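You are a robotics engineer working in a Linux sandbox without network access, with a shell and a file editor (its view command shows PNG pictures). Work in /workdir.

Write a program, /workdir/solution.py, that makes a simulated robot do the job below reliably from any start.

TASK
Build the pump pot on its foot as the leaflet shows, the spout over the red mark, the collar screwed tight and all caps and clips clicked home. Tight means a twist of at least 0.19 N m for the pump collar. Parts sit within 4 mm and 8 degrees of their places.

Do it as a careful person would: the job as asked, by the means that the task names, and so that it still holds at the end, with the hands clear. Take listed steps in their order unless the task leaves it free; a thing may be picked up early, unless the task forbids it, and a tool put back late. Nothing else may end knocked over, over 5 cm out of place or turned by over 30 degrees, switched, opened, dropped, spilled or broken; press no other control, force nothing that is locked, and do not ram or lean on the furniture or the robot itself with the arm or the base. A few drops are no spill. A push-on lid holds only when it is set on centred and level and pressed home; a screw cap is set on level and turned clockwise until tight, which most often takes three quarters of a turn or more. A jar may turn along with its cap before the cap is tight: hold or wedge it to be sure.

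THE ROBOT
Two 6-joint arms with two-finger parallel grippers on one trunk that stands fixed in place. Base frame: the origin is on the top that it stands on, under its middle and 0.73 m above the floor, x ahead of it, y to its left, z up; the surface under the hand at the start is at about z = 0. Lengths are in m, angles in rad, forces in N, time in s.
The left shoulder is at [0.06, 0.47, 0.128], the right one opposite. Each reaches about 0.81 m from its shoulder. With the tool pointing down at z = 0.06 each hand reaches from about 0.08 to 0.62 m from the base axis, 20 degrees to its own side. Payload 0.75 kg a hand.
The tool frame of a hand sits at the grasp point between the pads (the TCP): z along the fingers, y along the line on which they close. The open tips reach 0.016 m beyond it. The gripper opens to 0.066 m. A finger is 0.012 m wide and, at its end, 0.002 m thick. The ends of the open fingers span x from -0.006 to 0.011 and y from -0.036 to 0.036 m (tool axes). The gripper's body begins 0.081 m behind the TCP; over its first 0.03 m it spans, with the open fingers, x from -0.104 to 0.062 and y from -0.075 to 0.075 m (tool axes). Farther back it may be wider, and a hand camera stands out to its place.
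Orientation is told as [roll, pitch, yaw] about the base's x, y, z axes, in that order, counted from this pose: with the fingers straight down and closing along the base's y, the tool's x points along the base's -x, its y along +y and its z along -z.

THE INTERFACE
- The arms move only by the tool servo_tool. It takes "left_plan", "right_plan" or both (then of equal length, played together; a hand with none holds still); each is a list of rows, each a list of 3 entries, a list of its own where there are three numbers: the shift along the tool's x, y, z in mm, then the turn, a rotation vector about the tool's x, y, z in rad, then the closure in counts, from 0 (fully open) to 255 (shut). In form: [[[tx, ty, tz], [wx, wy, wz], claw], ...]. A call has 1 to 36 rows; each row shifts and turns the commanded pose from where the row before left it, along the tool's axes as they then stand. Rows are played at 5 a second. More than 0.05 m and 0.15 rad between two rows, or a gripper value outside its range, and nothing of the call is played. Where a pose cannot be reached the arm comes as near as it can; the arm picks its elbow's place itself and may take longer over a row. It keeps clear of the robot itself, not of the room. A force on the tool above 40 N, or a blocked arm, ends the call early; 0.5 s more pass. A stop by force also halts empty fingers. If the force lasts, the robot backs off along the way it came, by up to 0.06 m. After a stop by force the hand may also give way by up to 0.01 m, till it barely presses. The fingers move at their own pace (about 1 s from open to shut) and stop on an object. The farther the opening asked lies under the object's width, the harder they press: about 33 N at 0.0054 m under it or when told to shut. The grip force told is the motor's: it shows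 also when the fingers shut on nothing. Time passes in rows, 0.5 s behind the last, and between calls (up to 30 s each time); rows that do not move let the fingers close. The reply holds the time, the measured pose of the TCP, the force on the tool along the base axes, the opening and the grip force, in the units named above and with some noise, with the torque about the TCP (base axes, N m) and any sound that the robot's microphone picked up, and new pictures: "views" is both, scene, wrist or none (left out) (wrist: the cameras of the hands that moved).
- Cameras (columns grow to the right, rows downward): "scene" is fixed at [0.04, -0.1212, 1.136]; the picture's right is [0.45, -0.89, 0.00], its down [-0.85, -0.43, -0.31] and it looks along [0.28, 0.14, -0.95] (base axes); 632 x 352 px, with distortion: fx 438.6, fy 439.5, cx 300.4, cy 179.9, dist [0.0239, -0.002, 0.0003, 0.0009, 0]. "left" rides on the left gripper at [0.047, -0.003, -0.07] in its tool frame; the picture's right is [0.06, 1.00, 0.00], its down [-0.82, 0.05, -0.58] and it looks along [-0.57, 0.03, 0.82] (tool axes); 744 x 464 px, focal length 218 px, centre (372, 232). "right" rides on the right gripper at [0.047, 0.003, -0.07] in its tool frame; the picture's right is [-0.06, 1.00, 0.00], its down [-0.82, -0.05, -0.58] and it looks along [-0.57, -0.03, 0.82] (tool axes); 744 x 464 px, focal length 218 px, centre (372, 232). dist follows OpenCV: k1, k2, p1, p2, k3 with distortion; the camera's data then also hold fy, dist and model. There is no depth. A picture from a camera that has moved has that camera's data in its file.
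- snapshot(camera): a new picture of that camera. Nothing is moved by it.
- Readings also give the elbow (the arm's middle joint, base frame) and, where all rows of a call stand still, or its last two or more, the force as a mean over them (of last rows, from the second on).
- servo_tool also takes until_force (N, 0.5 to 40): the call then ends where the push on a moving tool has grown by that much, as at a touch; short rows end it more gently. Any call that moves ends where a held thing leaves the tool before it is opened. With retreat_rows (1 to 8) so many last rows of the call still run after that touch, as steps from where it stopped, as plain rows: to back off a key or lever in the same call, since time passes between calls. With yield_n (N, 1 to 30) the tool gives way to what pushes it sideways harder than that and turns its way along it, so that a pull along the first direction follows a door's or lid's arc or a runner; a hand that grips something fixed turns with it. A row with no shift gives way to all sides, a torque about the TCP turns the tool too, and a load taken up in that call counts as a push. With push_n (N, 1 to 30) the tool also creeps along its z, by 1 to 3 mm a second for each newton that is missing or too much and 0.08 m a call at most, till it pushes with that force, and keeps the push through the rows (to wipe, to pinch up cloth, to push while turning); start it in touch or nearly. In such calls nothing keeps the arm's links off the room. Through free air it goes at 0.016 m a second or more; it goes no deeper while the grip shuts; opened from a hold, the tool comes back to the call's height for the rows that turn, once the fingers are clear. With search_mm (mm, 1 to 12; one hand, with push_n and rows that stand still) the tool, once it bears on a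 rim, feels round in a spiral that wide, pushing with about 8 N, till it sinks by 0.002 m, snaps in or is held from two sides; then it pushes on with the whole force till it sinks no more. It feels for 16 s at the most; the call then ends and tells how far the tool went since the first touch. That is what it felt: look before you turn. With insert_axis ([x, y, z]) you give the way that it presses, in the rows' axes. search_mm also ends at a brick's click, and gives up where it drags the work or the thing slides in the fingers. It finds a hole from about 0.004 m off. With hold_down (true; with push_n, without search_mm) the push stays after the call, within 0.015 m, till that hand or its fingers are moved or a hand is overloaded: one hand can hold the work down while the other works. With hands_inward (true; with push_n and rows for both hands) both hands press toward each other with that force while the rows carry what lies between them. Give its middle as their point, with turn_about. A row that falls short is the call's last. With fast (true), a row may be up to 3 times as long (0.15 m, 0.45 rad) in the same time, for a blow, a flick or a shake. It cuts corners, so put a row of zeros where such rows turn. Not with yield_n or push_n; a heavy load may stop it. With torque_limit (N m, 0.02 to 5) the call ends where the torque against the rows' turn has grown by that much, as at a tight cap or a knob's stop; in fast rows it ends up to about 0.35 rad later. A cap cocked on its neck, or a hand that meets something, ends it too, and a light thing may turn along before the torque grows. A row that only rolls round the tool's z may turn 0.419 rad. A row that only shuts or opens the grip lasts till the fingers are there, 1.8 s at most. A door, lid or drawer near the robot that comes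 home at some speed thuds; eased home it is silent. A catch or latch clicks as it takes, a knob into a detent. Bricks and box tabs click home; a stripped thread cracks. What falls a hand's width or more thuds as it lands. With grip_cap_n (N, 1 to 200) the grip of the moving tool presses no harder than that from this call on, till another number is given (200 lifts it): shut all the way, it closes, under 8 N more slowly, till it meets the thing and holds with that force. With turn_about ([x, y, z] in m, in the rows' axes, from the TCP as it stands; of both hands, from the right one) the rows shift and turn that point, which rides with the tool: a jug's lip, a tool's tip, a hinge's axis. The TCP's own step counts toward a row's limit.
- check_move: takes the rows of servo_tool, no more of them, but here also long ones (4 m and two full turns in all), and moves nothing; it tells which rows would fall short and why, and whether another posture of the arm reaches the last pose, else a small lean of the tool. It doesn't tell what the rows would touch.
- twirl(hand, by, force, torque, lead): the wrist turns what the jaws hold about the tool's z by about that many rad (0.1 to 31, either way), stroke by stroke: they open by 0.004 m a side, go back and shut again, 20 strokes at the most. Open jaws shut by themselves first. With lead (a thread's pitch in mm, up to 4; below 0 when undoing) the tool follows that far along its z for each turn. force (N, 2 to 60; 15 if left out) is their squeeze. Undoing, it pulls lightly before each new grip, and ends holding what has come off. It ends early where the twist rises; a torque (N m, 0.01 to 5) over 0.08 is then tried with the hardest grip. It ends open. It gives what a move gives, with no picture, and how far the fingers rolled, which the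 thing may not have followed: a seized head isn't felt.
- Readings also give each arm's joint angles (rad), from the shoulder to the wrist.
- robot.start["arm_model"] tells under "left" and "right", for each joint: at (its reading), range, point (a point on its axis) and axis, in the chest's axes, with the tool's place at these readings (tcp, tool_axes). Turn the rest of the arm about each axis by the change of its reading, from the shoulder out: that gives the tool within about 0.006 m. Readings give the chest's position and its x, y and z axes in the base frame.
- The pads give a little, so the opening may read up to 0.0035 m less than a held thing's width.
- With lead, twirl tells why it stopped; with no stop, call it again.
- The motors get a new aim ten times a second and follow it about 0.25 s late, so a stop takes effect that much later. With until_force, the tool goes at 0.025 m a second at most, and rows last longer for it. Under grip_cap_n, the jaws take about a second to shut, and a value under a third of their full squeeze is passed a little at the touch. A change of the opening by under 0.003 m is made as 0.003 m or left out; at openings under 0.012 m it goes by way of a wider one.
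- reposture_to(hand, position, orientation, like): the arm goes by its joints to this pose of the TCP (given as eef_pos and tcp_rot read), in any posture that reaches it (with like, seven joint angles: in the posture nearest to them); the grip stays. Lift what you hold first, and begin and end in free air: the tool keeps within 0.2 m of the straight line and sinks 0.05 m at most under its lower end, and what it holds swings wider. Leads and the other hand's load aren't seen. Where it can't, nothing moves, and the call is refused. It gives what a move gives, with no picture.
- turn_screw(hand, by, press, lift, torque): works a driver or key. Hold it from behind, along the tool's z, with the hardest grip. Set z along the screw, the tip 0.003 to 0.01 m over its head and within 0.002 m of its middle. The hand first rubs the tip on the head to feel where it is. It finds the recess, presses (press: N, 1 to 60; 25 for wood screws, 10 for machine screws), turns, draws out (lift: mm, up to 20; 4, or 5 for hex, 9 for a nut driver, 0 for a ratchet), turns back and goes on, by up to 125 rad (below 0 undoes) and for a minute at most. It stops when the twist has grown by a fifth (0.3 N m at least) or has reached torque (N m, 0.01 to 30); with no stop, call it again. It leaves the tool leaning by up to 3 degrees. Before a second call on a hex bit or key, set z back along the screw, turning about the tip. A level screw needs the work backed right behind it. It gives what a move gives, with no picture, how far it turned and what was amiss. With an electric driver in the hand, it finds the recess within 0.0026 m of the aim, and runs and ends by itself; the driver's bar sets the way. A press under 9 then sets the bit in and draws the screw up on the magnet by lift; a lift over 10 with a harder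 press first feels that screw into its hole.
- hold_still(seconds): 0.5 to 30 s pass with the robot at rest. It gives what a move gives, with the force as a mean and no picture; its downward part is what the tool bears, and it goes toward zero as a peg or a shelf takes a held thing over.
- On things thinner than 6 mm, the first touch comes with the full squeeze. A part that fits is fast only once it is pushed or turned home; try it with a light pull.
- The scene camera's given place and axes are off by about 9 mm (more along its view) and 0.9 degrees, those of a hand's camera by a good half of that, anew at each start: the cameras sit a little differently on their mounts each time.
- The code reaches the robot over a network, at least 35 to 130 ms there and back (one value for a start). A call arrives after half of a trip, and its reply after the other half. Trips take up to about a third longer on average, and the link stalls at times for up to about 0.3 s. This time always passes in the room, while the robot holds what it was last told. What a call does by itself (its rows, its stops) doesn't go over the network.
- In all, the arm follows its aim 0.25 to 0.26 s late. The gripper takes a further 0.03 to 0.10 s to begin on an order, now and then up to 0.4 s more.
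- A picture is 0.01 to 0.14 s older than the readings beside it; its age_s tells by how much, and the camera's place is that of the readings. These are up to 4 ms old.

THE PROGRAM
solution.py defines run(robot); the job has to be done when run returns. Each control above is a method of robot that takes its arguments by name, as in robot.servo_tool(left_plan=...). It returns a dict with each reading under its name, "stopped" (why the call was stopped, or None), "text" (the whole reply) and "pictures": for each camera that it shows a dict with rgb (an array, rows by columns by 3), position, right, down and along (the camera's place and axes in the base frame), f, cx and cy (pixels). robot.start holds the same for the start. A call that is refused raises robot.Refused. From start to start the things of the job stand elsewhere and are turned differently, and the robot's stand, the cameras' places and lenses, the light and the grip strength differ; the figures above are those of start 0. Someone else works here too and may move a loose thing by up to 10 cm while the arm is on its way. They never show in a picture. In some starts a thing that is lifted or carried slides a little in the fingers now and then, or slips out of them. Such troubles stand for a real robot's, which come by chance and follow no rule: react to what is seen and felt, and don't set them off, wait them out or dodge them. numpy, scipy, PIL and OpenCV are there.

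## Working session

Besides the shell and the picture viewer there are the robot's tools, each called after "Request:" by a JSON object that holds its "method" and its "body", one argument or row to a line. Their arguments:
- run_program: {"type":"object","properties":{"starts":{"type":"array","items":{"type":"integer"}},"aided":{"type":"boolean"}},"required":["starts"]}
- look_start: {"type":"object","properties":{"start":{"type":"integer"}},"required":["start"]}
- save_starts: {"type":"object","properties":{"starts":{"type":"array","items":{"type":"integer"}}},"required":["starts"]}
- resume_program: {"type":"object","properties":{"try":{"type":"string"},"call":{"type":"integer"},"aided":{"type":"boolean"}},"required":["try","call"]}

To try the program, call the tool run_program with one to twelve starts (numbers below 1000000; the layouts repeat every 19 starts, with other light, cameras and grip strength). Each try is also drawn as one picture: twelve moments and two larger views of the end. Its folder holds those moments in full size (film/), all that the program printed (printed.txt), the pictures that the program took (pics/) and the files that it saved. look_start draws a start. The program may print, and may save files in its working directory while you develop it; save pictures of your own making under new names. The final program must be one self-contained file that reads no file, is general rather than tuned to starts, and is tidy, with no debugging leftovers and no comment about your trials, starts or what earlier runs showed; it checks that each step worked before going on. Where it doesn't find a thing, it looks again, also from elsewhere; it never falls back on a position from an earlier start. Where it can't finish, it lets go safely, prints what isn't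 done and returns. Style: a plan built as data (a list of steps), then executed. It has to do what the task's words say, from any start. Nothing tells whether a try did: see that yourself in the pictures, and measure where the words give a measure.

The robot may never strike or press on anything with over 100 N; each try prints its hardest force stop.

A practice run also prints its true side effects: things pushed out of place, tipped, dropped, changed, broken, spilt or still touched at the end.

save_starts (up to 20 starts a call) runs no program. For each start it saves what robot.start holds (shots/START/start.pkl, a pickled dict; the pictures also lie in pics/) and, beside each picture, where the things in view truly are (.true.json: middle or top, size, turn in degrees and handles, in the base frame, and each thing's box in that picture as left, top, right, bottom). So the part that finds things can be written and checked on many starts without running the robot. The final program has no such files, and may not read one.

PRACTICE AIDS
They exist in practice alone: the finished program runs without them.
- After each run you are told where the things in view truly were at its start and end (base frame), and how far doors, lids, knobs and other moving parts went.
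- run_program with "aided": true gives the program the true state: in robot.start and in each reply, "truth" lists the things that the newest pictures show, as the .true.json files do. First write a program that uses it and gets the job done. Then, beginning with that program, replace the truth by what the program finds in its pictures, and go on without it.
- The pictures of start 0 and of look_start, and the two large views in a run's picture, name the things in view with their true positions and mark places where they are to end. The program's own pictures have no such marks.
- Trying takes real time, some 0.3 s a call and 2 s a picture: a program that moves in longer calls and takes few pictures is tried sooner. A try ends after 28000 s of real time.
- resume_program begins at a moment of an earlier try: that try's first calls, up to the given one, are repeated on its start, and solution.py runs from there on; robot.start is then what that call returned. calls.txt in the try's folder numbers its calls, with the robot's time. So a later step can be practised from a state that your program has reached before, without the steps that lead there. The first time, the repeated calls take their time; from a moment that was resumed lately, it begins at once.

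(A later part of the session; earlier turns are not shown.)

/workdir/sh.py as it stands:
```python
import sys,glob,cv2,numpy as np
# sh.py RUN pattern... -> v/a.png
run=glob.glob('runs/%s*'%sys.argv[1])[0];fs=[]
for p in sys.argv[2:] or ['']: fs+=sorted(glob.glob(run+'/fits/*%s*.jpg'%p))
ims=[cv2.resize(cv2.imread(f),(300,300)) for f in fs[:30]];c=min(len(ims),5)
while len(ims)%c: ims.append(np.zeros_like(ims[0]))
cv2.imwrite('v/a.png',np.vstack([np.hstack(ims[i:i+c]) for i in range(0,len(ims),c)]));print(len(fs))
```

```bash
cd /workdir && cat src/s1_geom.py src/s3_see.py
```

```text
"""Builds the pump pot on its foot, in the order of the leaflet.

The arms first look over the table; the parts that they see also calibrate the arms and their cameras.
Then the steps of PLAN are carried out: each part is found, taken, measured in the hand, set in its place
and checked there. Poses are 4 x 4 matrices in the base frame; lengths are in m, those of shapes in mm.
"""
from contextlib import suppress
from copy import copy
from dataclasses import dataclass
from operator import attrgetter

import cv2
import numpy as np
from scipy.optimize import least_squares
from scipy.spatial import ConvexHull
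from scipy.spatial.transform import Rotation

UP = np.array([0.0, 0.0, 1.0])
X, Y, Z = 0, 1, 2
RANDOM = np.random.default_rng(0)


class Trouble(Exception):
    """Something did not go as meant."""


class NoWay(Trouble):
    """An arm cannot get where it is wanted; it has not moved."""


class NoRoom(NoWay):
    """A hand has no room where it would have to let a part go."""


# ---------------------------------------------------------------- geometry

def norm(v):
    return np.sqrt((v * v).sum(-1))


def unit(v):
    return v / np.maximum(norm(v), 1e-12)[..., None]


def pose(rotation=np.eye(3), position=(0, 0, 0)):
    T = np.eye(4)
    T[:3, :3], T[:3, 3] = rotation, position
    return T


def shift(x=0.0, y=0.0, z=0.0):
    return pose(position=(x, y, z))


def turn(axis, angle):
    """The turn about one of the axes X, Y, Z; an array of angles gives an array of poses."""
    i, j = (axis + 1) % 3, (axis + 2) % 3
    T = np.zeros(np.shape(angle) + (4, 4))
    T[..., axis, axis] = T[..., 3, 3] = 1
    T[..., i, i] = T[..., j, j] = np.cos(angle)
    T[..., j, i] = np.sin(angle)
    T[..., i, j] = -T[..., j, i]
    return T


def inv(T):
    return np.linalg.inv(T)


def apply(T, points):
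    return points @ T[:3, :3].T + T[:3, 3]


def twist(x):
    """The pose of a rotation vector and a shift, given as six numbers."""
    return pose(Rotation.from_rotvec(x[:3]).as_matrix(), x[3:])


def untwist(T):
    return np.r_[Rotation.from_matrix(T[:3, :3]).as_rotvec(), T[:3, 3]]


def tilt_of(T):
    return np.arccos(np.clip(T[2, 2], -1, 1))


def yaw_of(T):
    return np.arctan2(T[1, 0] - T[0, 1], T[0, 0] + T[1, 1])


def wrap(angle):
    return (angle + np.pi) % (2 * np.pi) - np.pi


# ---------------------------------------------------------------- shapes

def box(x0, x1, y0, y1, z0, z1):
    return [(x, y, z) for x in (x0, x1) for y in (y0, y1) for z in (z0, z1)]


def prism(outline, half_width):
    return [(x, y, z) for x in (-half_width, half_width) for y, z in outline]


class Shape:
    """A profile of (r, z) points, anticlockwise, turned about z, and convex blocks given by their corners."""

    def __init__(self, profile=(), blocks=()):
        self.profile = np.array(profile, float).reshape(-1, 2) / 1000
        self.sides = np.roll(self.profile, -1, 0) - self.profile
        self.normals = unit(self.sides[:, ::-1] * [1, -1])
        self.blocks = [np.array(corners, float) / 1000 for corners in blocks]
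        self.planes, self.lines = [], []
        for corners in self.blocks:
            hull = ConvexHull(corners)
            self.planes.append(np.unique(hull.equations.round(6), axis=0))
            for face, neighbours in enumerate(hull.neighbors):
                for k, other in enumerate(neighbours):
                    n0, n1 = hull.equations[[face, other], :3]
                    if other > face and n0 @ n1 < 0.99:
                        self.lines.append((*corners[np.delete(hull.simplices[face], k)], n0, n1))
        self.points = np.vstack(self.blocks + [self.wire(0.022)])
        ring = turn(Z, np.arange(16) * np.pi / 8)[:, :3, :3]
        self.pieces = [np.linspace(b[:, None], b, 6).reshape(-1, 3) for b in self.blocks]
        self.pieces += [(ring @ [[r0, r1], [0, 0], [z0, z1]]).swapaxes(1, 2).reshape(-1, 3) for (r0, z0), (r1, z1)
                                     in zip(self.profile, self.profile + self.sides) if z1 > z0]
        self.low, self.high = self.points.min(0), self.points.max(0)
        self.middle = (self.low + self.high) / 2
        self.radius = norm(self.points - self.middle).max()

    def wire(self, step):
        """Points spread over the turned surface and along the edges of the blocks."""
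        points = [np.linspace(a, b, int(norm(b - a) / step) + 2) for a, b, _, _ in self.lines]
        for start, side in zip(self.profile, self.sides):
            for r, z in np.linspace(start, start + side, int(norm(side) / step) + 1, endpoint=False):
                angles = np.linspace(0, 2 * np.pi, 4 * int(1.6 * r / step + 1.6), endpoint=False)
                points.append(np.c_[r * np.cos(angles), r * np.sin(angles), z + 0 * angles])
        return np.vstack(points)

    def distance(self, points):
        """How far the points lie outside the shape."""
        nearest = np.full(len(points), np.inf)
        if len(self.profile):
            r = np.hypot(points[:, :1], points[:, 1:2]) - self.profile[:, 0]
            z = points[:, 2:] - self.profile[:, 1]
            dr, dz = self.sides.T
            along = np.clip((r * dr + z * dz) / (dr * dr + dz * dz), 0, 1)
            crossed = ((z < 0) != (z < dz)) & ((r * dz < z * dr) == (dz > 0))
            nearest = np.hypot(r - along * dr, z - along * dz).min(1) * (1 - 2 * (crossed.sum(1) % 2))
        for planes in self.planes:
            beyond = points @ planes[:, :3].T + planes[:, 3]
            nearest = np.minimum(nearest, beyond.max(1))
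        return nearest

    def hides(self, eye, points):
        """Which of the points the shape hides from the eye."""
        rays = points - eye
        hidden = np.zeros(len(points), bool)
        if len(self.profile):
            a, b = self.normals.T
            c = (self.normals * self.profile).sum(1) - b * eye[2]
            e = b * rays[:, 2:]
            square = a * a * (rays[:, :2] ** 2).sum(1)[:, None] - e * e
            square = np.where(abs(square) < 1e-16, 1e-16, square)
            linear = a * a * (rays[:, :2] @ eye[:2])[:, None] + c * e
            root = linear ** 2 - square * (a * a * (eye[:2] @ eye[:2]) - c * c)
            for sign in (-1, 1):
                t = (sign * np.sqrt(np.maximum(root, 0)) - linear) / square
                r = np.hypot(eye[0] + t * rays[:, :1], eye[1] + t * rays[:, 1:2]) - self.profile[:, 0]
                z = eye[2] + t * rays[:, 2:] - self.profile[:, 1]
                along = (r * self.sides[:, 0] + z * self.sides[:, 1]) / (self.sides ** 2).sum(1)
                on_side = (root > -1e-16) & (along >= 0) & (along <= 1) & (abs(r * a + z * b) < 1e-5)
                hidden |= (on_side & (t > 0) & (t < 1)).any(1)
        for planes in self.planes:
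            slope = rays @ planes[:, :3].T
            t = -(planes[:, :3] @ eye + planes[:, 3]) / np.where(abs(slope) < 1e-12, 1e-12, slope)
            hidden |= np.where(slope < 0, t, 0).max(1, initial=0) < np.where(slope >= 0, t, 1).min(1, initial=1)
        return hidden

    def edges(self, eye, step):
        """Points on the edges that the eye sees, their tangents and normals, and which lie on the outline."""
        found = []

        def add(points, *vectors):
            found.append([points] + [np.broadcast_to(v, points.shape) for v in vectors])

        def shares(length):
            count = int(length / step + 0.6)
            return (np.arange(count)[:, None] + 0.5) / max(count, 1)

        away, bearing = np.hypot(eye[0], eye[1]), np.arctan2(eye[1], eye[0])
        for i, (r, z) in enumerate(self.profile):
            n0, n1, side = self.normals[i - 1], self.normals[i], self.sides[i]
            if r > 0:
                angles = bearing + np.linspace(0, 2 * np.pi, int(2 * np.pi * r / step) + 6, endpoint=False)
                out = np.c_[np.cos(angles), np.sin(angles), 0 * angles]
                add(out * r + UP * z, out[:, [1, 0, 2]] * [-1, 1, 0], out * n0[0] + UP * n0[1],
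                    out * n1[0] + UP * n1[1])
            grazing = n1[0] * r - n1[1] * (eye[2] - z)
            if abs(grazing) < abs(n1[0]) * away and r + side[0] / 2 > 0:
                line = self.profile[i] + shares(norm(side)) * side
                for sign in (-1, 1):
                    angle = bearing + sign * np.arccos(grazing / n1[0] / away)
                    out = np.array([np.cos(angle), np.sin(angle), 0])
                    normal, lean = out * n1[0] + UP * n1[1], unit(eye - out * r - UP * z) * 0.3
                    add(line[:, :1] * out + line[:, 1:] * UP, unit(out * side[0] + UP * side[1]),
                        normal + lean, normal - lean)
        for a, b, n0, n1 in self.lines:
            add(a + shares(norm(b - a)) * (b - a), unit(b - a), n0, n1)
        points, tangents, n0, n1 = (np.concatenate(column) for column in zip(*found))
        facing0, facing1 = ((n * (eye - points)).sum(1) > 0 for n in (n0, n1))
        normals, outline = unit(n0 + n1), facing0 != facing1
        keep = outline | (facing0 & ((n0 * n1).sum(1) < 0.85))
        keep[keep] = ~self.hides(eye, points[keep] + normals[keep] * 2e-4)
        return points[keep], tangents[keep], normals[keep], outline[keep]


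# ---------------------------------------------------------------- pictures

SWELL = 0.5     # pixels
SPHERE = unit(np.array([p for p in np.ndindex(3, 3, 3) if p != (1, 1, 1)]) - 1.0)


def fingertips(width):
    """The front half of the two fingers, in the tool's frame."""
    half = width * 500
    return Shape(blocks=[[(x, side * half, 16) for x in (-2.1, 8.3)]
                         + [(x, side * (half + y), -32) for x in (-16.6, 17.9) for y in (3.4, 21)] for side in (-1, 1)])


def finger_backs(width):
    half = width * 500
    return Shape(blocks=[[(x, side * (half + y), z) for z, xs, ys in ((-30, (-17, 18), (2.5, 22)),
                                                                      (-52, (-28, 29), (4.5, 29)),
                                                                      (-62, (-28, 29), (5, 29)))
                          for x in xs for y in ys] for side in (-1, 1)])


def camera_pose(picture):
    axes = np.c_[picture["right"], picture["down"], picture["along"]]
    return pose(Rotation.from_matrix(axes).as_matrix(), picture["position"])


class View:
    """A picture of an arm's camera, the pose T of that camera, and the pixels that the robot itself leaves free."""

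    def __init__(self, picture, arm, balls):
        self.rgb, self.f = picture["rgb"], picture["f"]
        self.centre = np.array([picture["cx"], picture["cy"]]) - 0.5
        self.arm, self.q, self.width, self.balls = arm, arm.q, arm.width, balls
        self.shades = None
        self.orient()

    def orient(self):
        """Places the camera by the arm's calibration as it now stands."""
        self.tool = self.arm.tool(self.q)
        self.T = self.tool @ self.arm.lens()
        self.own = [(fingertips(self.width + 0.001), self.tool)]
        self.free = np.pad(np.ones_like(self.rgb[8:, 8:, 0]), 4)
        for corners in finger_backs(self.width).blocks:
            self.mask(apply(self.tool, corners))
        for *middle, radius in self.balls:
            self.mask(middle + SPHERE * radius)

    def pixels(self, local):
        return local[..., :2] / np.maximum(local[..., 2:], 1e-3) * self.f + self.centre

    def project(self, points):
        return self.pixels(apply(inv(self.T), points))

    def mask(self, points):
        """Takes the convex hull of the points out of the free pixels."""
        local = apply(inv(self.T), points)
        if (local[:, 2] > 0.004).sum() > 2:
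            corners = np.clip(self.pixels(local[local[:, 2] > 0.004]), -3e4, 3e4).astype(np.int32)
            cv2.fillConvexPoly(self.free, cv2.convexHull(corners), 0)

    def without(self, things):
        """The same view with the pixels of these things taken out."""
        view = copy(self)
        view.free = np.ones_like(self.free)
        for shape, T in things:
            for piece in shape.pieces:
                view.mask(apply(T, piece))
        view.free = self.free & cv2.erode(view.free, np.ones((5, 5), np.uint8))
        return view

    def pick(self, image, uv):
        rows, columns = self.free.shape
        return image[np.clip(uv[..., 1] + 0.5, 0, rows - 1).astype(int), np.clip(uv[..., 0] + 0.5, 0, columns - 1).astype(int)]

    def sees(self, uv):
        return self.pick(self.free, uv) > 0

    def outline(self, shape, T, others=(), spacing=3.0):
        """Where the edges of a shape at T show: points in the base frame, their pixels and normals there."""
        M = inv(self.T) @ T
        eye = inv(M)[:3, 3]
        step = spacing * max(norm(eye - shape.middle), 0.06) / self.f
        points, tangents, normals, rim = shape.edges(eye, step)
        local = apply(M, points)
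        uv = self.pixels(local)
        keep = (local[:, 2] > 0.01) & self.sees(uv)
        middle = apply(T, shape.middle) - self.T[:3, 3]
        for other, at in list(others) + self.own:
            there = apply(at, other.middle) - self.T[:3, 3]
            nearest = middle * np.clip(there @ middle / (middle @ middle), 0, 1)
            if keep.any() and norm(there - nearest) < other.radius + shape.radius:
                into = inv(at) @ T
                keep[keep] = ~other.hides(apply(into, eye), apply(into, points[keep] + normals[keep] * 5e-4))
        points, tangents, normals, rim, local, uv = (a[keep] for a in (points, tangents, normals, rim, local, uv))
        across_edge = unit(self.pixels(local + tangents @ M[:3, :3].T * 1e-4) - uv)[:, ::-1] * [1, -1]
        outward = self.pixels(local + normals @ M[:3, :3].T * 1e-4) - uv
        across_edge *= np.where((outward * across_edge).sum(1) < 0, -1, 1)[:, None]
        return apply(T, points), uv, across_edge, rim

    def sample(self, image, uv):
        flat = uv.reshape(len(uv), -1, 2).astype(np.float32)
        values = cv2.remap(image, flat, None, cv2.INTER_CUBIC, borderMode=cv2.BORDER_REPLICATE)
        return values.reshape(uv.shape[:-1] + image.shape[2:])

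    def steps(self, uv, normals, reach):
        """The steps in colour along each normal, every half pixel out to the reach: offsets and strengths."""
        d = np.arange(-reach - 1.25, reach + 1.3, 0.5)
        beside = np.array([-1.3, 0, 1.3])[:, None] * (normals[:, ::-1] * [1, -1])[:, None, None]
        colours = self.sample(self.rgb.astype(np.float32),
                              uv[:, None, None] + d[:, None, None] * normals[:, None, None] + beside).mean(2)
        rise = norm(colours[:, 3:] - colours[:, :-3])
        before, here, after = rise[:, :-2], rise[:, 1:-1], rise[:, 2:]
        peak = (here > before) & (here >= after)
        offsets = d[1:-4] + 0.75 + 0.25 * peak * (before - after) / np.minimum(before - 2 * here + after, -1e-6)
        contrast = here / (6 + 0.1 * colours.mean(2)[:, 2:-3])
        return offsets, peak * contrast ** 2 / (1 + contrast ** 2)

    def gradients(self, points, normals):
        """How many pixels each edge point moves along its normal for a shift of 1 m along each base axis."""
        local = apply(inv(self.T), points)
        slope = np.c_[normals, -(normals * local[:, :2]).sum(1) / local[:, 2]] * self.f / local[:, 2:]
        return slope @ self.T[:3, :3].T


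def nearest_steps(offsets, strengths, blur):
    """For every place along each normal: the step that draws an edge there most, and its strength."""
    count = offsets.shape[1]
    best, drawn, strength = np.zeros(offsets.shape), offsets.copy(), np.zeros(offsets.shape)
    for k in range(-min(int(5 * blur), count - 1), min(int(5 * blur), count - 1) + 1):
        here, there = np.s_[:, max(-k, 0):count - max(k, 0)], np.s_[:, max(k, 0):count + min(k, 0)]
        pull = strengths[there] * np.exp(-0.5 * (k / 2 / blur) ** 2)
        wins = pull > best[here]
        for table, value in ((best, pull), (drawn, offsets[there]), (strength, strengths[there])):
            np.copyto(table[here], value, where=wins)
    return drawn, strength


@dataclass
class Fit:
    T: np.ndarray
    match: float = 0.0      # the share of the edges that the pictures bear out
    count: int = 0          # how many edge points were in view
    swell: float = 0.0      # by how many pixels the outline shows wider than the shape's
    colour: float = 0.0     # the share of them that have the part's colour

    @property
    def quality(self):
        return self.match * self.colour


QUALITY = attrgetter("quality")


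def fit(shape, T, views, spread, frame=None, others=()):
    """Moves a shape from T till its edges lie on those of the pictures.

    The spread says how far it may be off: three turns and three shifts in the given frame, or in the base's axes
    about its middle. Many guesses are drawn to the edges together, and the best one is kept. The outline may also
    swell a little, as blur makes it, so that the size that a thing shows in does not count for too much.
    """
    frame = pose(position=apply(T, shape.middle)) if frame is None else frame
    spread, state, result = np.r_[spread, SWELL], np.zeros(7), Fit(T)
    for guesses, scatter, farthest in ((150, 1.0, 36), (40, 0.3, 10), (1, 0.0, 4), (1, 0.0, 3)):
        moved, swell = frame @ twist((state * spread)[:6]), state[6] * SWELL
        seen = [(view, *view.outline(shape, moved @ inv(frame) @ T, others, 4.5 if guesses > 1 else 3.0))
                for view in views]
        seen = [(view, points, uv + swell * rim[:, None] * normals, normals, rim)
                for view, points, uv, normals, rim in seen if len(points) > 3]
        if not seen:
            return Fit(T)
        slopes = np.vstack([view.gradients(points, normals) for view, points, _, normals, _ in seen]) @ frame[:3, :3]
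        levers = (np.vstack([entry[1] for entry in seen]) - moved[:3, 3]) @ frame[:3, :3]
        J = np.c_[np.cross(levers, slopes), slopes, np.concatenate([entry[4] for entry in seen])] * spread
        reach = int(np.clip(2.5 * scatter * np.percentile(norm(J), 90) + 3, 3, farthest))
        offsets, strengths = map(np.vstack, zip(*(view.steps(uv, n, reach) for view, _, uv, n, _ in seen)))
        trust = min(1.0, 60 / len(J))
        tried = RANDOM.normal(0, scatter, (guesses, 7))
        tried[0] = 0
        products, rows = (J[:, :, None] * J[:, None]).reshape(-1, 49), np.arange(len(J))
        for blur in (min(reach / 4, 4.0), min(reach / 5, 2.2), 1.2 if guesses > 1 else 0.8):
            drawn, strength = nearest_steps(offsets, strengths, blur)
            for _ in range(3):
                at = tried @ J.T
                column = np.clip(2 * (at + reach) + 0.5, 0, 4 * reach).astype(int)
                miss = drawn[rows, column] - at
                weight = strength[rows, column] * np.exp(-0.5 * (miss / blur) ** 2)
                score = weight.sum(1) * trust - 0.5 * ((state + tried) ** 2).sum(1)
                gain = trust * 2 / blur ** 2
                tried = tried + np.linalg.solve((weight @ products).reshape(-1, 7, 7) * gain + np.eye(7),
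                                                ((weight * miss) @ J * gain - state - tried)[..., None])[..., 0]
        state = state + tried[score.argmax()]
        result = Fit(frame @ twist((state * spread)[:6]) @ inv(frame) @ T, weight[score.argmax()].mean(), len(J),
                     state[6] * SWELL)
    return result
```

```bash
cd /workdir && for s in 32 33; do echo "--- $s"; cat runs/036_start$s/printed.txt; grep "===== " runs/036_start$s/log.txt | tail -4; done
```

```text
--- 32
fit spout: something near the spout has been moved
fit spout: the spout is not where it was
fit spout: the pot is not where it was
fit spout: the foot is nowhere to be seen
fit spout: the foot is nowhere to be seen
GAVE UP 12 fit spout
[476 585] ===== 9 fit neck seal
[520 632] ===== 10 fit shoulder
[573 688] ===== 11 fit riser tube
[653 787] ===== 12 fit spout
--- 33
fit spout: something near the spout has been moved
fit spout: the spout is not where it was
fit spout: the spout does not go into its place
fit spout: the left arm did not get where it was sent
fit spout: the left arm cannot go that way
GAVE UP 12 fit spout
[448 562] ===== 9 fit neck seal
[491 606] ===== 10 fit shoulder
[543 667] ===== 11 fit riser tube
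[693 874] ===== 12 fit spout
```

```bash
cd /workdir && ./lg 036_start32 653 1100 | head -120
```

```text
[653 787] check_home riser tube m0.63 c0.51 n140 moved [1.3 0.5 -0. ]° [0.2 -2.8 0.2]mm mid [251.7 -65.2 118.7] tilt 1.4 true [254. -79. 202.] 32 -13.0
[653 787] == checkpoint 11 TRUE [254. -79. 202.]
[653 787] ===== 12 spout
[653 787] next_move spout right w18 cost 3.2 pitch 90 stop [296.7 53.7]
[655 794] >> stopped in row 1 (right hand): the held thing left the tool; the commanded pose is now the measured one
[661 808] MOVED pump bellows [0.1, -0.178, 0.014] [0.0, -0.309, 0.014]
[661 808] MOVED pump spring [0.176, -0.229, 0.014] [0.087, -0.353, 0.014]
[661 808] >> heard: pop
[662 808] >> heard: pop
[662 808] approach spout m0.80 c0.85 n109 moved [0.4 -0.3 -0.4]° [-0.1 -0.5 -0.1]mm mid [188.8 -438.6 6.6] tilt 90.2 true [190. -440. 7.] 90 -119.0
[662 808] review {'spring'}
[662 808] !! spout: something near the spout has been moved
[664 815] MOVED wide glass liner [0.112, -0.303, 0.054] [0.116, -0.247, 0.055]
[664 815] MOVED pump bellows [0.0, -0.309, 0.014] [-0.015, -0.339, 0.014]
[664 815] MOVED pump spring [0.087, -0.353, 0.014] [0.039, -0.446, 0.014]
[664 815] MOVED steel jacket [0.098, -0.289, 0.058] [0.1, -0.236, 0.059]
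[664 815] MOVED pot shoulder [0.174, -0.349, 0.059] [0.184, -0.282, 0.058]
[665 816] MOVED wide glass liner [0.116, -0.247, 0.055] [0.132, -0.216, 0.054]
[665 816] MOVED steel jacket [0.1, -0.236, 0.059] [0.116, -0.205, 0.059]
[665 816] MOVED pot shoulder [0.184, -0.282, 0.058] [0.201, -0.251, 0.058]
[666 816] MOVED wide glass liner [0.132, -0.216, 0.054] [0.125, -0.229, 0.054]
[666 816] MOVED steel jacket [0.116, -0.205, 0.059] [0.109, -0.219, 0.059]
[666 816] MOVED pot shoulder [0.201, -0.251, 0.058] [0.193, -0.265, 0.058]
[671 826] find spring m0.48 c0.87 [45.4 -196.7 11. ] tilt 90 [0.039, -0.446, 0.014]
[671 826] next_move spout right w18 cost 2.7 pitch 90 stop [304.1 100.9]
[675 840] approach spout m0.69 c0.84 n90 moved [-0.2 -0. -0.1]° [0.2 -0. -0.1]mm mid [189. -438.6 6.5] tilt 90.4 true [190. -440. 7.] 90 -119.0
[683 846] approach spout m0.63 c0.78 n86 moved [0. -0. 0.1]° [1.3 0.4 0. ]mm mid [190.2 -438.2 6.5] tilt 90.4 true [190. -440. 7.] 90 -119.0
[694 857] take spout hand m0.34 c0.77 n102 moved [1.7 0.8 -0.9]° [-0.9 1.1 -0.7]mm mid [201.2 -429. 44.9] tilt 90.7 true [189. -438. 7.] 90 -88.0
[699 872] put_down spout hand m0.12 c0.51 n154 moved [0.1 1. -0.3]° [0.6 -0.3 0.3]mm mid [310.5 93.1 38.7] tilt 89.1 true [189. -438. 7.] 90 -88.0
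[713 884] lower 3 [-0.7 -1.3 -5.9] F [-0.7 -2.7 3.1]
[718 889] put_down spout m0.15 c0.61 n131 moved [0. -0.1 1.2]° [-1.4 -4.5 -0. ]mm mid [304.6 85.9 6.7] tilt 90.0 true [189. -438. 7.] 90 -88.0
[718 889] next_move spout left w18 cost 1.1 pitch 90 stop [341.2 81. ]
[726 909] approach spout m0.26 c0.64 n92 moved [0.1 0. 4.1]° [-5.4 -3.5 0. ]mm mid [300.6 87. 6.7] tilt 90.1 true [189. -438. 7.] 90 -88.0
[726 909] review {'spout'}
[733 915] MOVED riser tube [0.333, 0.056, 0.014] [0.322, 0.03, 0.014]
[737 918] approach spout m0.14 c0.13 n129 moved [0.1 -0. 1.2]° [0. -3. 0.]mm mid [300.7 84. 6.7] tilt 90.2 true [189. -438. 7.] 90 -88.0
[737 918] !! spout: the spout is not where it was
[750 940] find spout m0.35 c0.87 [214.4 6. 6.9] tilt 90 [0.189, -0.438, 0.007]
[810 1032] find spout m0.67 c0.89 [187.7 -435.9 6.9] tilt 90 [0.189, -0.438, 0.007]
[810 1032] next_move spout right w18 cost 2.3 pitch 90 stop [238.1 73.1]
[814 1042] approach spout m0.83 c0.84 n92 moved [-0.2 -0.4 -0.1]° [0.2 -0. -0.3]mm mid [187.9 -435.9 6.6] tilt 90.0 true [189. -438. 7.] 90 -88.0
[821 1048] approach spout m0.84 c0.83 n88 moved [-0. -0. -0.]° [0.5 -0. -0. ]mm mid [188.4 -435.9 6.6] tilt 90.0 true [189. -438. 7.] 90 -88.0
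[832 1058] take spout hand m0.74 c0.82 n102 moved [0.9 -1.9 -1.1]° [-1.2 0.1 -0.1]mm mid [200.2 -434.7 49.6] tilt 90.7 true [201. -437. 49.] 90 -167.0
[837 1071] put_down spout hand m0.71 c0.77 n102 moved [-0.7 -3. 0.9]° [1. 0.4 -0.3]mm mid [242.3 63.6 48.1] tilt 89.8 true [245. 61. 45.] 90 -4.0
[848 1081] lower 3 [0.8 1.6 3.7] F [0. -1.9 6.2]
[853 1086] put_down spout m0.85 c0.85 n91 moved [-0. 0.4 1.3]° [-0.2 0. -0.3]mm mid [239. 66.7 6.4] tilt 90.0 true [242. 64. 7.] 90 45.0
[853 1086] next_move spout left w18 cost 1.8 pitch 90 stop [269.1 96.7]
[863 1114] approach spout m0.85 c0.81 n71 moved [-0.1 -0. 0.3]° [-0. 0.1 -0.3]mm mid [239. 66.8 6.1] tilt 89.9 true [242. 64. 7.] 90 45.0
[869 1119] approach spout m0.84 c0.85 n93 moved [-0.1 -0.1 -0.2]° [0. 0. -0.1]mm mid [239. 66.8 5.9] tilt 89.8 true [242. 64. 7.] 90 45.0
[884 1131] take spout hand m0.92 c0.87 n113 moved [-0.6 2. -0.3]° [0.1 0.3 0.5]mm mid [230. 69.2 46.9] tilt 90.2 true [234. 67. 49.] 91 -67.0
[889 1141] put_down spout hand m0.84 c0.85 n115 moved [0.7 -1.5 0.3]° [-0.1 0.5 -0.5]mm mid [276.5 98.4 48. ] tilt 91.1 true [279. 96. 49.] 91 89.0
[898 1148] lower 3 [-0.2 -1.8 -1.4] F [2.7 -5.2 11.5]
[903 1153] put_down spout m0.90 c0.82 n74 moved [0.1 -0.1 0.4]° [-2.8 -0.5 -0.5]mm mid [276.4 99.3 6.2] tilt 89.9 true [280. 96. 7.] 90 164.0
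[903 1153] next_move spout left w53 cost 2.8 pitch 38 stop [171.5 78.5]
[907 1161] approach spout m0.90 c0.75 n125 moved [0.5 -0.1 -0.9]° [-2.2 -1.4 0.3]mm mid [274.2 97.9 6.5] tilt 89.6 true [280. 96. 7.] 90 164.0
[914 1166] approach spout m0.87 c0.69 n162 moved [0.1 -0.1 -0.3]° [-0.6 -0.6 0.1]mm mid [273.6 97.3 6.6] tilt 89.4 true [280. 96. 7.] 90 164.0
[924 1176] take spout hand m0.78 c0.69 n196 moved [-0.2 -0.4 -0.2]° [0.4 0.5 -1.9]mm mid [270.9 100.3 49.5] tilt 90.6 true [276. 98. 49.] 91 -39.0
[929 1186] put_down spout hand m0.85 c0.91 n202 moved [-0.8 1. -0.3]° [0.6 0.1 -1. ]mm mid [174.4 78.1 49.8] tilt 1.0 true [177. 75. 51.] 1 6.0
[937 1192] lower 3 [0.3 -0.4 1.9] F [1.1 -0.7 6.2]
[942 1197] put_down spout m0.69 c0.88 n126 moved [-0.2 1.1 0.6]° [-0.6 2. 0. ]mm mid [171.6 77.8 9.3] tilt 1.1 true [175. 75. 10.] 0 7.0
[942 1197] next_move spout right w13 cost 1.3 pitch 12 stop None
[948 1209] approach spout m0.82 c0.86 n92 moved [0.7 -0.3 -0.2]° [0. -0.5 0.1]mm mid [171.6 77.2 9.4] tilt 0.9 true [175. 75. 10.] 0 7.0
[951 1212] approach spout m0.84 c0.88 n110 moved [-0.1 -0.1 -0. ]° [-0.1 0.7 -0. ]mm mid [171.5 78. 9.4] tilt 0.8 true [175. 75. 10.] 0 7.0
[962 1221] take spout hand m0.81 c0.88 n140 moved [0.1 1.8 0.2]° [0.9 0.7 -0.5]mm mid [170.1 72.6 46.4] tilt 2.5 true [173. 70. 47.] 2 7.0
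[965 1228] sight spout hand m0.82 c0.87 n140 moved [-0.6 0.8 0. ]° [0.1 -0. -0.3]mm mid [197.2 -82. 200.4] tilt 1.4 true [199. -85. 200.] 2 -69.0
[965 1228] sight shoulder m0.30 c0.21 n341 moved [0.2 -0.1 0.7]° [0.3 -0. -0.5]mm mid [251.9 -62.4 181.6] tilt 0.2 true [189. -273. 58.] 90 -116.0
[965 1228] !! spout: the pot is not where it was
[978 1253] find trim band m0.11 c0.07 [133.8 -67.6 52. ] tilt 0 [0.078, -0.211, 0.059]
[1008 1299] find trim band m0.33 c0.24 [135.1 -215.3 51.8] tilt 0 [0.078, -0.211, 0.059]
[1008 1299] !! spout: the foot is nowhere to be seen
[1017 1318] find trim band m0.17 c0.04 [201.4 -92.2 52. ] tilt 0 [0.078, -0.211, 0.059]
[1047 1362] find trim band m0.16 c0.17 [49.1 -150.1 52.2] tilt 0 [0.078, -0.211, 0.059]
[1047 1362] !! spout: the foot is nowhere to be seen
[1047 1362] !! GAVE UP 12 spout
[1052 1377] put_down spout hand m0.76 c0.89 n140 moved [0.9 -2. 0.2]° [0.1 -0.2 0.8]mm mid [128.2 15.7 50.7] tilt 1.5 true [131. 14. 51.] 1 -144.0
[1060 1384] lower 3 [-0. 1. 0.4] F [-1.2 2.1 5.7]
[1065 1389] put_down spout m0.85 c0.84 n96 moved [-0.3 -0.4 0.5]° [-0.1 -0.4 0.2]mm mid [128.3 15.6 9.4] tilt 0.5 true [131. 13. 10.] 0 -144.0
```

```bash
cd /workdir && ./lg 036_start32 628 662 a | tail -50; sed -n 640,664p runs/036_start32/calls.txt | cut -c1-220; ls runs/036_start32 runs/036_start32/film
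```

```text
[628 748] at [0.9 -2.3 37.2] 0.6° F [1.6 3. 1.9] w45.2
[629 749] at [-0.7 -1.7 34.3] 0.2° F [1.1 3.5 3.3] w45.2
[630 750] at [-0.8 -1.9 31.5] 0.2° F [1.3 4.7 2.5] w45.2
[631 751] at [0.3 -2.8 23.7] 1.0° F [0.8 0. 3.2] w45.2
[632 751] at [1.1 -1.9 19.2] 0.6° F [2.4 5.8 1.4] w45.2
[633 752] at [1.7 -1. 17.9] 0.4° F [2.3 4.7 2.5] w45.2
[634 753] at [1.6 -1.1 16.1] 0.3° F [1.1 4.8 2.7] w45.2
[635 754] at [1.7 -0.9 14.2] 0.3° F [2.5 4.5 1.8] w45.2
[636 754] at [1.5 -1.3 11.4] 0.3° F [1.4 4.4 1.9] w45.2
[637 755] at [1.6 -1.4 8.7] 0.4° F [2.7 4.2 1.6] w45.2
[638 756] at [1. -2.7 2. ] 0.9° F [2.2 0.5 2.7] w45.2
[639 757] at [0.5 -0. -2.5] 0.4° F [0.2 1. 1.8] w45.2
[639 757] lower 4 [0.5 -0. -2.5] F [0.2 1. 1.8]
[642 764] >> stopped in row 1 (right hand): the held thing left the tool; the commanded pose is now the measured one
[647 769] check_home riser tube m0.00 c0.00 n0 moved [0. 0. 0.]° [0. 0. 0.]mm mid [251.5 -62.4 118.5] tilt 0.0 true [242. -93. 209.] 5 155.0
[650 778] check_home riser tube m0.59 c0.36 n111 moved [-0. -0.1 -0. ]° [-1. -2.3 0.1]mm mid [250.5 -64.7 118.6] tilt 0.1 true [243. -92. 211.] 7 155.0
[652 786] MOVED turntable foot [0.25, -0.068, 0.017] [0.25, -0.052, 0.02]
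[652 786] MOVED ball ring [0.256, -0.067, 0.014] [0.256, -0.049, 0.016]
[653 787] check_home riser tube m0.63 c0.51 n140 moved [1.3 0.5 -0. ]° [0.2 -2.8 0.2]mm mid [251.7 -65.2 118.7] tilt 1.4 true [254. -79. 202.] 32 -13.0
[653 787] == checkpoint 11 TRUE [254. -79. 202.]
[653 787] ===== 12 spout
[653 787] next_move spout right w18 cost 3.2 pitch 90 stop [296.7 53.7]
[655 794] >> stopped in row 1 (right hand): the held thing left the tool; the commanded pose is now the measured one
[661 808] MOVED pump bellows [0.1, -0.178, 0.014] [0.0, -0.309, 0.014]
[661 808] MOVED pump spring [0.176, -0.229, 0.014] [0.087, -0.353, 0.014]
[661 808] >> heard: pop
[662 808] >> heard: pop
[662 808] approach spout m0.80 c0.85 n109 moved [0.4 -0.3 -0.4]° [-0.1 -0.5 -0.1]mm mid [188.8 -438.6 6.6] tilt 90.2 true [190. -440. 7.] 90 -119.0
[662 808] review {'spring'}
[662 808] !! spout: something near the spout has been moved
640 757.5 s servo_tool
641 763.0 s servo_tool
642 764.0 s servo_tool
643 764.8 s servo_tool
644 765.5 s servo_tool
645 765.5 s check_move
646 767.9 s servo_tool
647 768.6 s servo_tool
648 770.6 s check_move
649 777.0 s servo_tool
650 777.7 s servo_tool
651 780.8 s check_move
652 786.1 s servo_tool
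653 786.9 s servo_tool
654 793.5 s check_move
655 794.5 s servo_tool
656 795.2 s servo_tool
657 795.3 s check_move
658 801.4 s servo_tool
659 802.2 s servo_tool
660 802.2 s check_move
661 807.8 s servo_tool
662 808.5 s servo_tool
663 808.8 s check_move
664 815.4 s servo_tool
runs/036_start32:
calls.txt
ck_0.pkl
ck_1.pkl
ck_10.pkl
ck_11.pkl
ck_2.pkl
ck_3.pkl
ck_4.pkl
ck_5.pkl
ck_6.pkl
ck_7.pkl
ck_8.pkl
ck_9.pkl
film
film.png
fits
log.txt
pics
printed.txt
solution.py

runs/036_start32/film:
00_0s.png
01_40s.png
02_87s.png
03_160s.png
04_230s.png
05_319s.png
06_489s.png
07_672s.png
08_835s.png
09_975s.png
10_1201s.png
11_1398s.png
```

```bash
cd /workdir && awk '{n=substr($1,2)+0; if(n>=596&&n<=656) print}' runs/036_start32/log.txt | grep -v "   at " | cut -c1-200 | awk '{k=$1 $3 $4 $5; if($3=="fit"&&k==p) next; p=k; print}'; python sh.py 036_start32 '0647*' '0650*' '0653*' | tail -1
```

```text
[596 716] fit take riser tube hand m0.74 c0.76 n334 moved [-0.1  0.2  0.1]° [-0.2  0.2 -1.7]mm mid [ 406.7 -295.2   60.7] tilt 80.3 true [ 408. -298.   61.] 81 21.0
[601 726] fit sight riser tube hand m0.80 c0.73 n334 moved [ 0.2 -0.1 -0.1]° [ 0.   0.  -0.1]mm mid [255.1 -64.  309.3] tilt 1.4 true [258. -66. 309.] 1 155.0
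[601 726] fit sight shoulder  m0.00 c0.00 n0 moved [ 0.  0. -0.]° [-0.  0.  0.]mm mid [252.4 -60.7 182.1] tilt 0.0 true [255. -64. 181.] 0 -69.0
[605 730] settle [ 3.8 -2.  -0.6] 0.7°
[608 733] fit sight riser tube hand m0.78 c0.72 n334 moved [ 0.  0. -0.]° [-0. -0.  0.]mm mid [256.3 -61.  257.2] tilt 0.9 true [259. -64. 257.] 1 155.0
[608 733] fit sight shoulder  m0.82 c0.50 n78 moved [ 0.2 -0.1 -0.5]° [-0.9 -1.8  1.8]mm mid [251.5 -62.5 183.9] tilt 0.2 true [255. -64. 181.] 0 -69.0
[614 738] settle [-1.4 -2.2 -3.6] 0.7°
[639 757] lower 4 [ 0.5 -0.  -2.5] F [0.2 1.  1.8]
[641 763] jaws right 46.5
[642 764]   >> stopped in row 1 (right hand): the held thing left the tool; the commanded pose is now the measured one
[644 766] jaws right 45.5
[647 769] review 
[647 769] fit check_home riser tube  m0.00 c0.00 n0 moved [0. 0. 0.]° [0. 0. 0.]mm mid [251.5 -62.4 118.5] tilt 0.0 true [242. -93. 209.] 5 155.0
[650 778] fit check_home riser tube  m0.59 c0.36 n111 moved [-0.  -0.1 -0. ]° [-1.  -2.3  0.1]mm mid [250.5 -64.7 118.6] tilt 0.1 true [243. -92. 211.] 7 155.0
[652 786] MOVED turntable foot [0.25, -0.068, 0.017] [0.25, -0.052, 0.02]
[652 786] MOVED ball ring [0.256, -0.067, 0.014] [0.256, -0.049, 0.016]
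[653 787] fit check_home riser tube  m0.63 c0.51 n140 moved [ 1.3  0.5 -0. ]° [ 0.2 -2.8  0.2]mm mid [251.7 -65.2 118.7] tilt 1.4 true [254. -79. 202.] 32 -13.0
[653 787] == checkpoint 11 TRUE [254. -79. 202.]
[653 787] ===== 12 fit spout
[653 787] next_move spout right w18 cost 3.2 pitch 90 stop [296.7  53.7]
[655 794]   >> stopped in row 1 (right hand): the held thing left the tool; the commanded pose is now the measured one
75
```

```bash
cd /workdir && grep "next_move riser" runs/036_start32/log.txt; ls runs/036_start32/fits/v06[0-5]*; python - <<'E'
import cv2,numpy as np,glob
fs=sorted(glob.glob('runs/036_start32/fits/v06[0-5]*'))
ims=[cv2.imread(f)[...,::-1] for f in fs[1:5]]
cv2.imwrite('v/a.png',np.vstack([np.hstack(ims[:2]),np.hstack(ims[2:4])]))
E
for r in 035 036; do for d in runs/${r}_start*; do awk '/===== .* riser/{f=1} /===== .* spout/{f=0} f' $d/log.txt | grep "next_move riser.*None\|lower 4\|jaws" | tail -3 | cut -c1-90 | tr '\n' '|'; echo " $d"; done; done
```

```text
[573 688] next_move riser tube right w47 cost 1.9 pitch 45 stop None
runs/036_start32/fits/v0601_196.png
runs/036_start32/fits/v0608_199.png
runs/036_start32/fits/v0647_202.png
runs/036_start32/fits/v0650_227.png
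runs/036_start32/fits/v0653_252.png
[696 897] jaws right 45.1|[745 944] lower 4 [-0.9  0.6 -0.3] F [-0.4  1.5  2.5]|[747 946] jaws right 53.0| runs/035_start19
[651 815] jaws left 45.3|[696 858] lower 4 [0.3 0.2 0. ] F [ 1.4 -0.8  2.3]|[698 860] jaws left 53.1| runs/035_start21
[615 830] jaws left 45.0|[664 882] lower 4 [-0.9 -0.4 -0.5] F [-0.6 -0.8  2.6]|[666 884] jaws left 52.8| runs/035_start22
[551 691] jaws left 45.1|[597 735] lower 4 [ 0.8 -0.  -0.4] F [ 0.6 -1.2  2.9]|[599 737] jaws left 53.1| runs/035_start25
[547 664] jaws left 45.4|[590 707] lower 4 [ 0.  -0.1  0.1] F [-0.1 -0.8  1.9]|[592 708] jaws left 53.3| runs/035_start26
[666 874] jaws left 44.9|[713 924] lower 4 [1.6 0.  0.5] F [0.1 0.2 2.6]|[715 926] jaws left 52.9| runs/035_start28
[603 771] jaws right 45.2|[652 821] lower 4 [-2.5 -1.1 -0.1] F [-2.  -3.5 -0.3]|[654 822] jaws right 53.2| runs/035_start29
[564 749] jaws right 45.5|[605 791] lower 4 [ 0.9 -0.1 -1. ] F [1.  1.3 3. ]|[607 792] jaws right 53.6| runs/035_start30
 runs/035_start32
[593 788] jaws left 44.8|[637 833] lower 4 [ 1.1 -0.7  0.7] F [ 0.8 -1.1  2.1]|[639 835] jaws left 52.8| runs/035_start34
[605 768] jaws right 45.1|[652 814] lower 4 [ 0.6 -0.6  0.3] F [0.5 1.5 2.1]|[654 816] jaws right 53.1| runs/035_start35
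[624 856] jaws right 45.2|[675 910] lower 4 [0.1 0.3 0.3] F [3.  5.3 1.8]|[677 912] jaws right 53.2| runs/035_start36
[634 844] jaws right 44.8|[684 895] lower 4 [-1.9 -0.8 -1.3] F [0.2 1.6 2.5]|[686 897] jaws right 52.8| runs/036_start20
[735 1025] jaws right 23.8|[761 1048] jaws right 33.1|[775 1080] jaws right 23.5| runs/036_start23
 runs/036_start24
[730 941] jaws left 45.0|[772 984] lower 4 [0.8 0.7 0.6] F [ 1.3 -1.3  0.6]|[774 986] jaws left 52.8| runs/036_start27
[554 667] jaws right 45.4|[603 719] lower 4 [ 0.1 -2.1 -1.7] F [1.  1.2 2.9]|[605 720] jaws right 53.2| runs/036_start31
[639 757] lower 4 [ 0.5 -0.  -2.5] F [0.2 1.  1.8]|[641 763] jaws right 46.5|[644 766] jaws right 45.5| runs/036_start32
[640 814] jaws left 45.1|[685 860] lower 4 [-0.1  1.1 -0.8] F [0.9 0.4 2.6]|[687 862] jaws left 52.8| runs/036_start33
 runs/036_start36
[655 859] jaws right 45.2|[701 911] lower 4 [ 0.  -0.9  0.7] F [0.1 1.3 3.2]|[703 913] jaws right 53.2| runs/036_start37
[640 780] jaws right 45.2|[685 823] lower 4 [-0.2  1.8  0.3] F [0.4 1.6 2.2]|[687 826] jaws right 53.0| runs/036_start38
 runs/036_start45
[735 1029] jaws left 44.9|[785 1080] lower 4 [ 0.1  2.2 -0.2] F [-3.2  5.8 -2.2]|[787 1082] jaws left 52.9| runs/036_start53
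```

View /workdir/v/a.png

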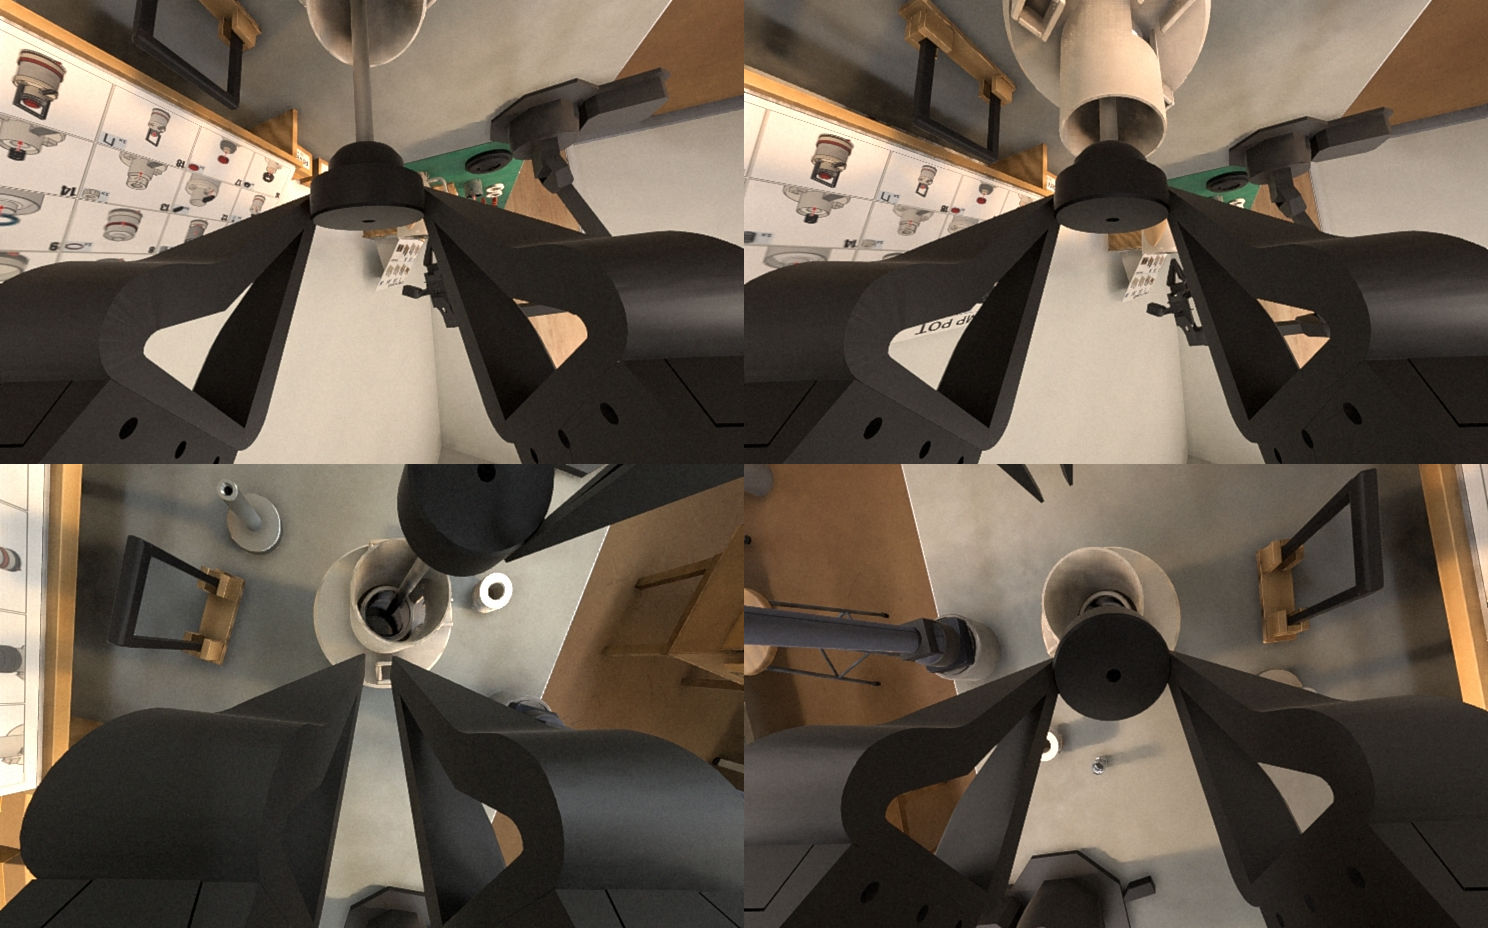

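```bash
cd /workdir && ls runs | sed 's/_start.*//' | uniq -c | tr '\n' ' '; grep -l "neck seal" runs/01*/printed.txt runs/01*/log.txt 2>/dev/null; grep -h '"neck seal": Part' runs/01*/solution.py runs/02*/solution.py | uniq -c; grep -n "neck seal" runs/01[4-8]*/log.txt runs/01[4-8]*/printed.txt 2>/dev/null | cut -c1-220 | head -40
```

```text
      1 002       1 003       1 004       1 005       3 006       1 007       1 008       1 009       1 010       1 011       1 012       1 013       1 014       1 015       1 016       1 017       1 018       1 019       1 020       1 021       1 022       1 023       1 024       1 025       1 026       8 027      11 028       1 029       5 030       8 031      12 032       3 033       4 034      12 035      12 036 runs/013_start1/printed.txt
runs/013_start1/log.txt
runs/014_start1/log.txt
runs/018_start1/log.txt
runs/019_start1/log.txt
      3     "neck seal": Part(Shape(hoop(22.4, 27.6, 7.8)), "blue", across(6.5, 55.2, 30), squeeze=4),
      4     "neck seal": Part(Shape(hoop(22.4, 27.8, 8)), "blue", across(6.5, 55.6, 30), dent=0.003),
     29     "neck seal": Part(Shape(hoop(22.4, 27.8, 8)), "blue", by_wall(7.2, 25.1, 15)),
runs/014_start1/log.txt:18:[276 353] next_move neck seal left w56 cost 1.8 pitch 15 stop None
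runs/014_start1/log.txt:20:[279 363] fit neck seal m0.74 n347 moved [ 0.1  0.3 -0. ]° [ 0.2  0.6 -0.3]mm mid [166.2 -96.4   3.7] tilt 0.3 true [166. -97.   4.] 0 -69.0
runs/014_start1/log.txt:24:[289 374] fit neck seal m0.08 n458 moved [-0.3 -2.6  0. ]° [ 0.1 -0.1 -0.3]mm mid [166.8 -97.6  41.5] tilt 2.4 true [166. -99.   4.] 0 -70.0
runs/014_start1/log.txt:25:[291 380] fit neck seal m0.27 n447 moved [ 1.   2.  -0.1]° [-0.6 -0.1  0.2]mm mid [320.9  69.5 194.1] tilt 1.4 true [166. -99.   4.] 0 -70.0
runs/014_start1/log.txt:41:[316 402] fit neck seal m0.47 n214 moved [ 2.3  0.8 -0. ]° [ 1.3 -0.2 -1.1]mm mid [319.2  67.7 154.9] tilt 2.5 true [166. -99.   4.] 0 -70.0
runs/018_start1/log.txt:1:[276 353] next_move neck seal left w3 cost 2.0 pitch 15 stop None
runs/018_start1/log.txt:3:[279 362] fit neck seal m0.76 n326 moved [ 0.2  0.2 -0. ]° [ 0.1  0.7 -0.3]mm mid [166.1 -96.3   3.7] tilt 0.3 true [166. -97.   4.] 0 -69.0
runs/018_start1/log.txt:7:[286 371] fit neck seal m0.75 n338 moved [ 0.3  0.  -0. ]° [-0.   0.3 -0.1]mm mid [169.1 -96.8  41.3] tilt 0.5 true [168. -97.  42.] 0 -69.0
runs/018_start1/log.txt:8:[288 377] fit neck seal m0.79 n339 moved [-0.2  0.1  0. ]° [-0.   0.  -0.1]mm mid [320.7  67.2 189.9] tilt 0.6 true [320.  67. 190.] 1 -51.0
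```

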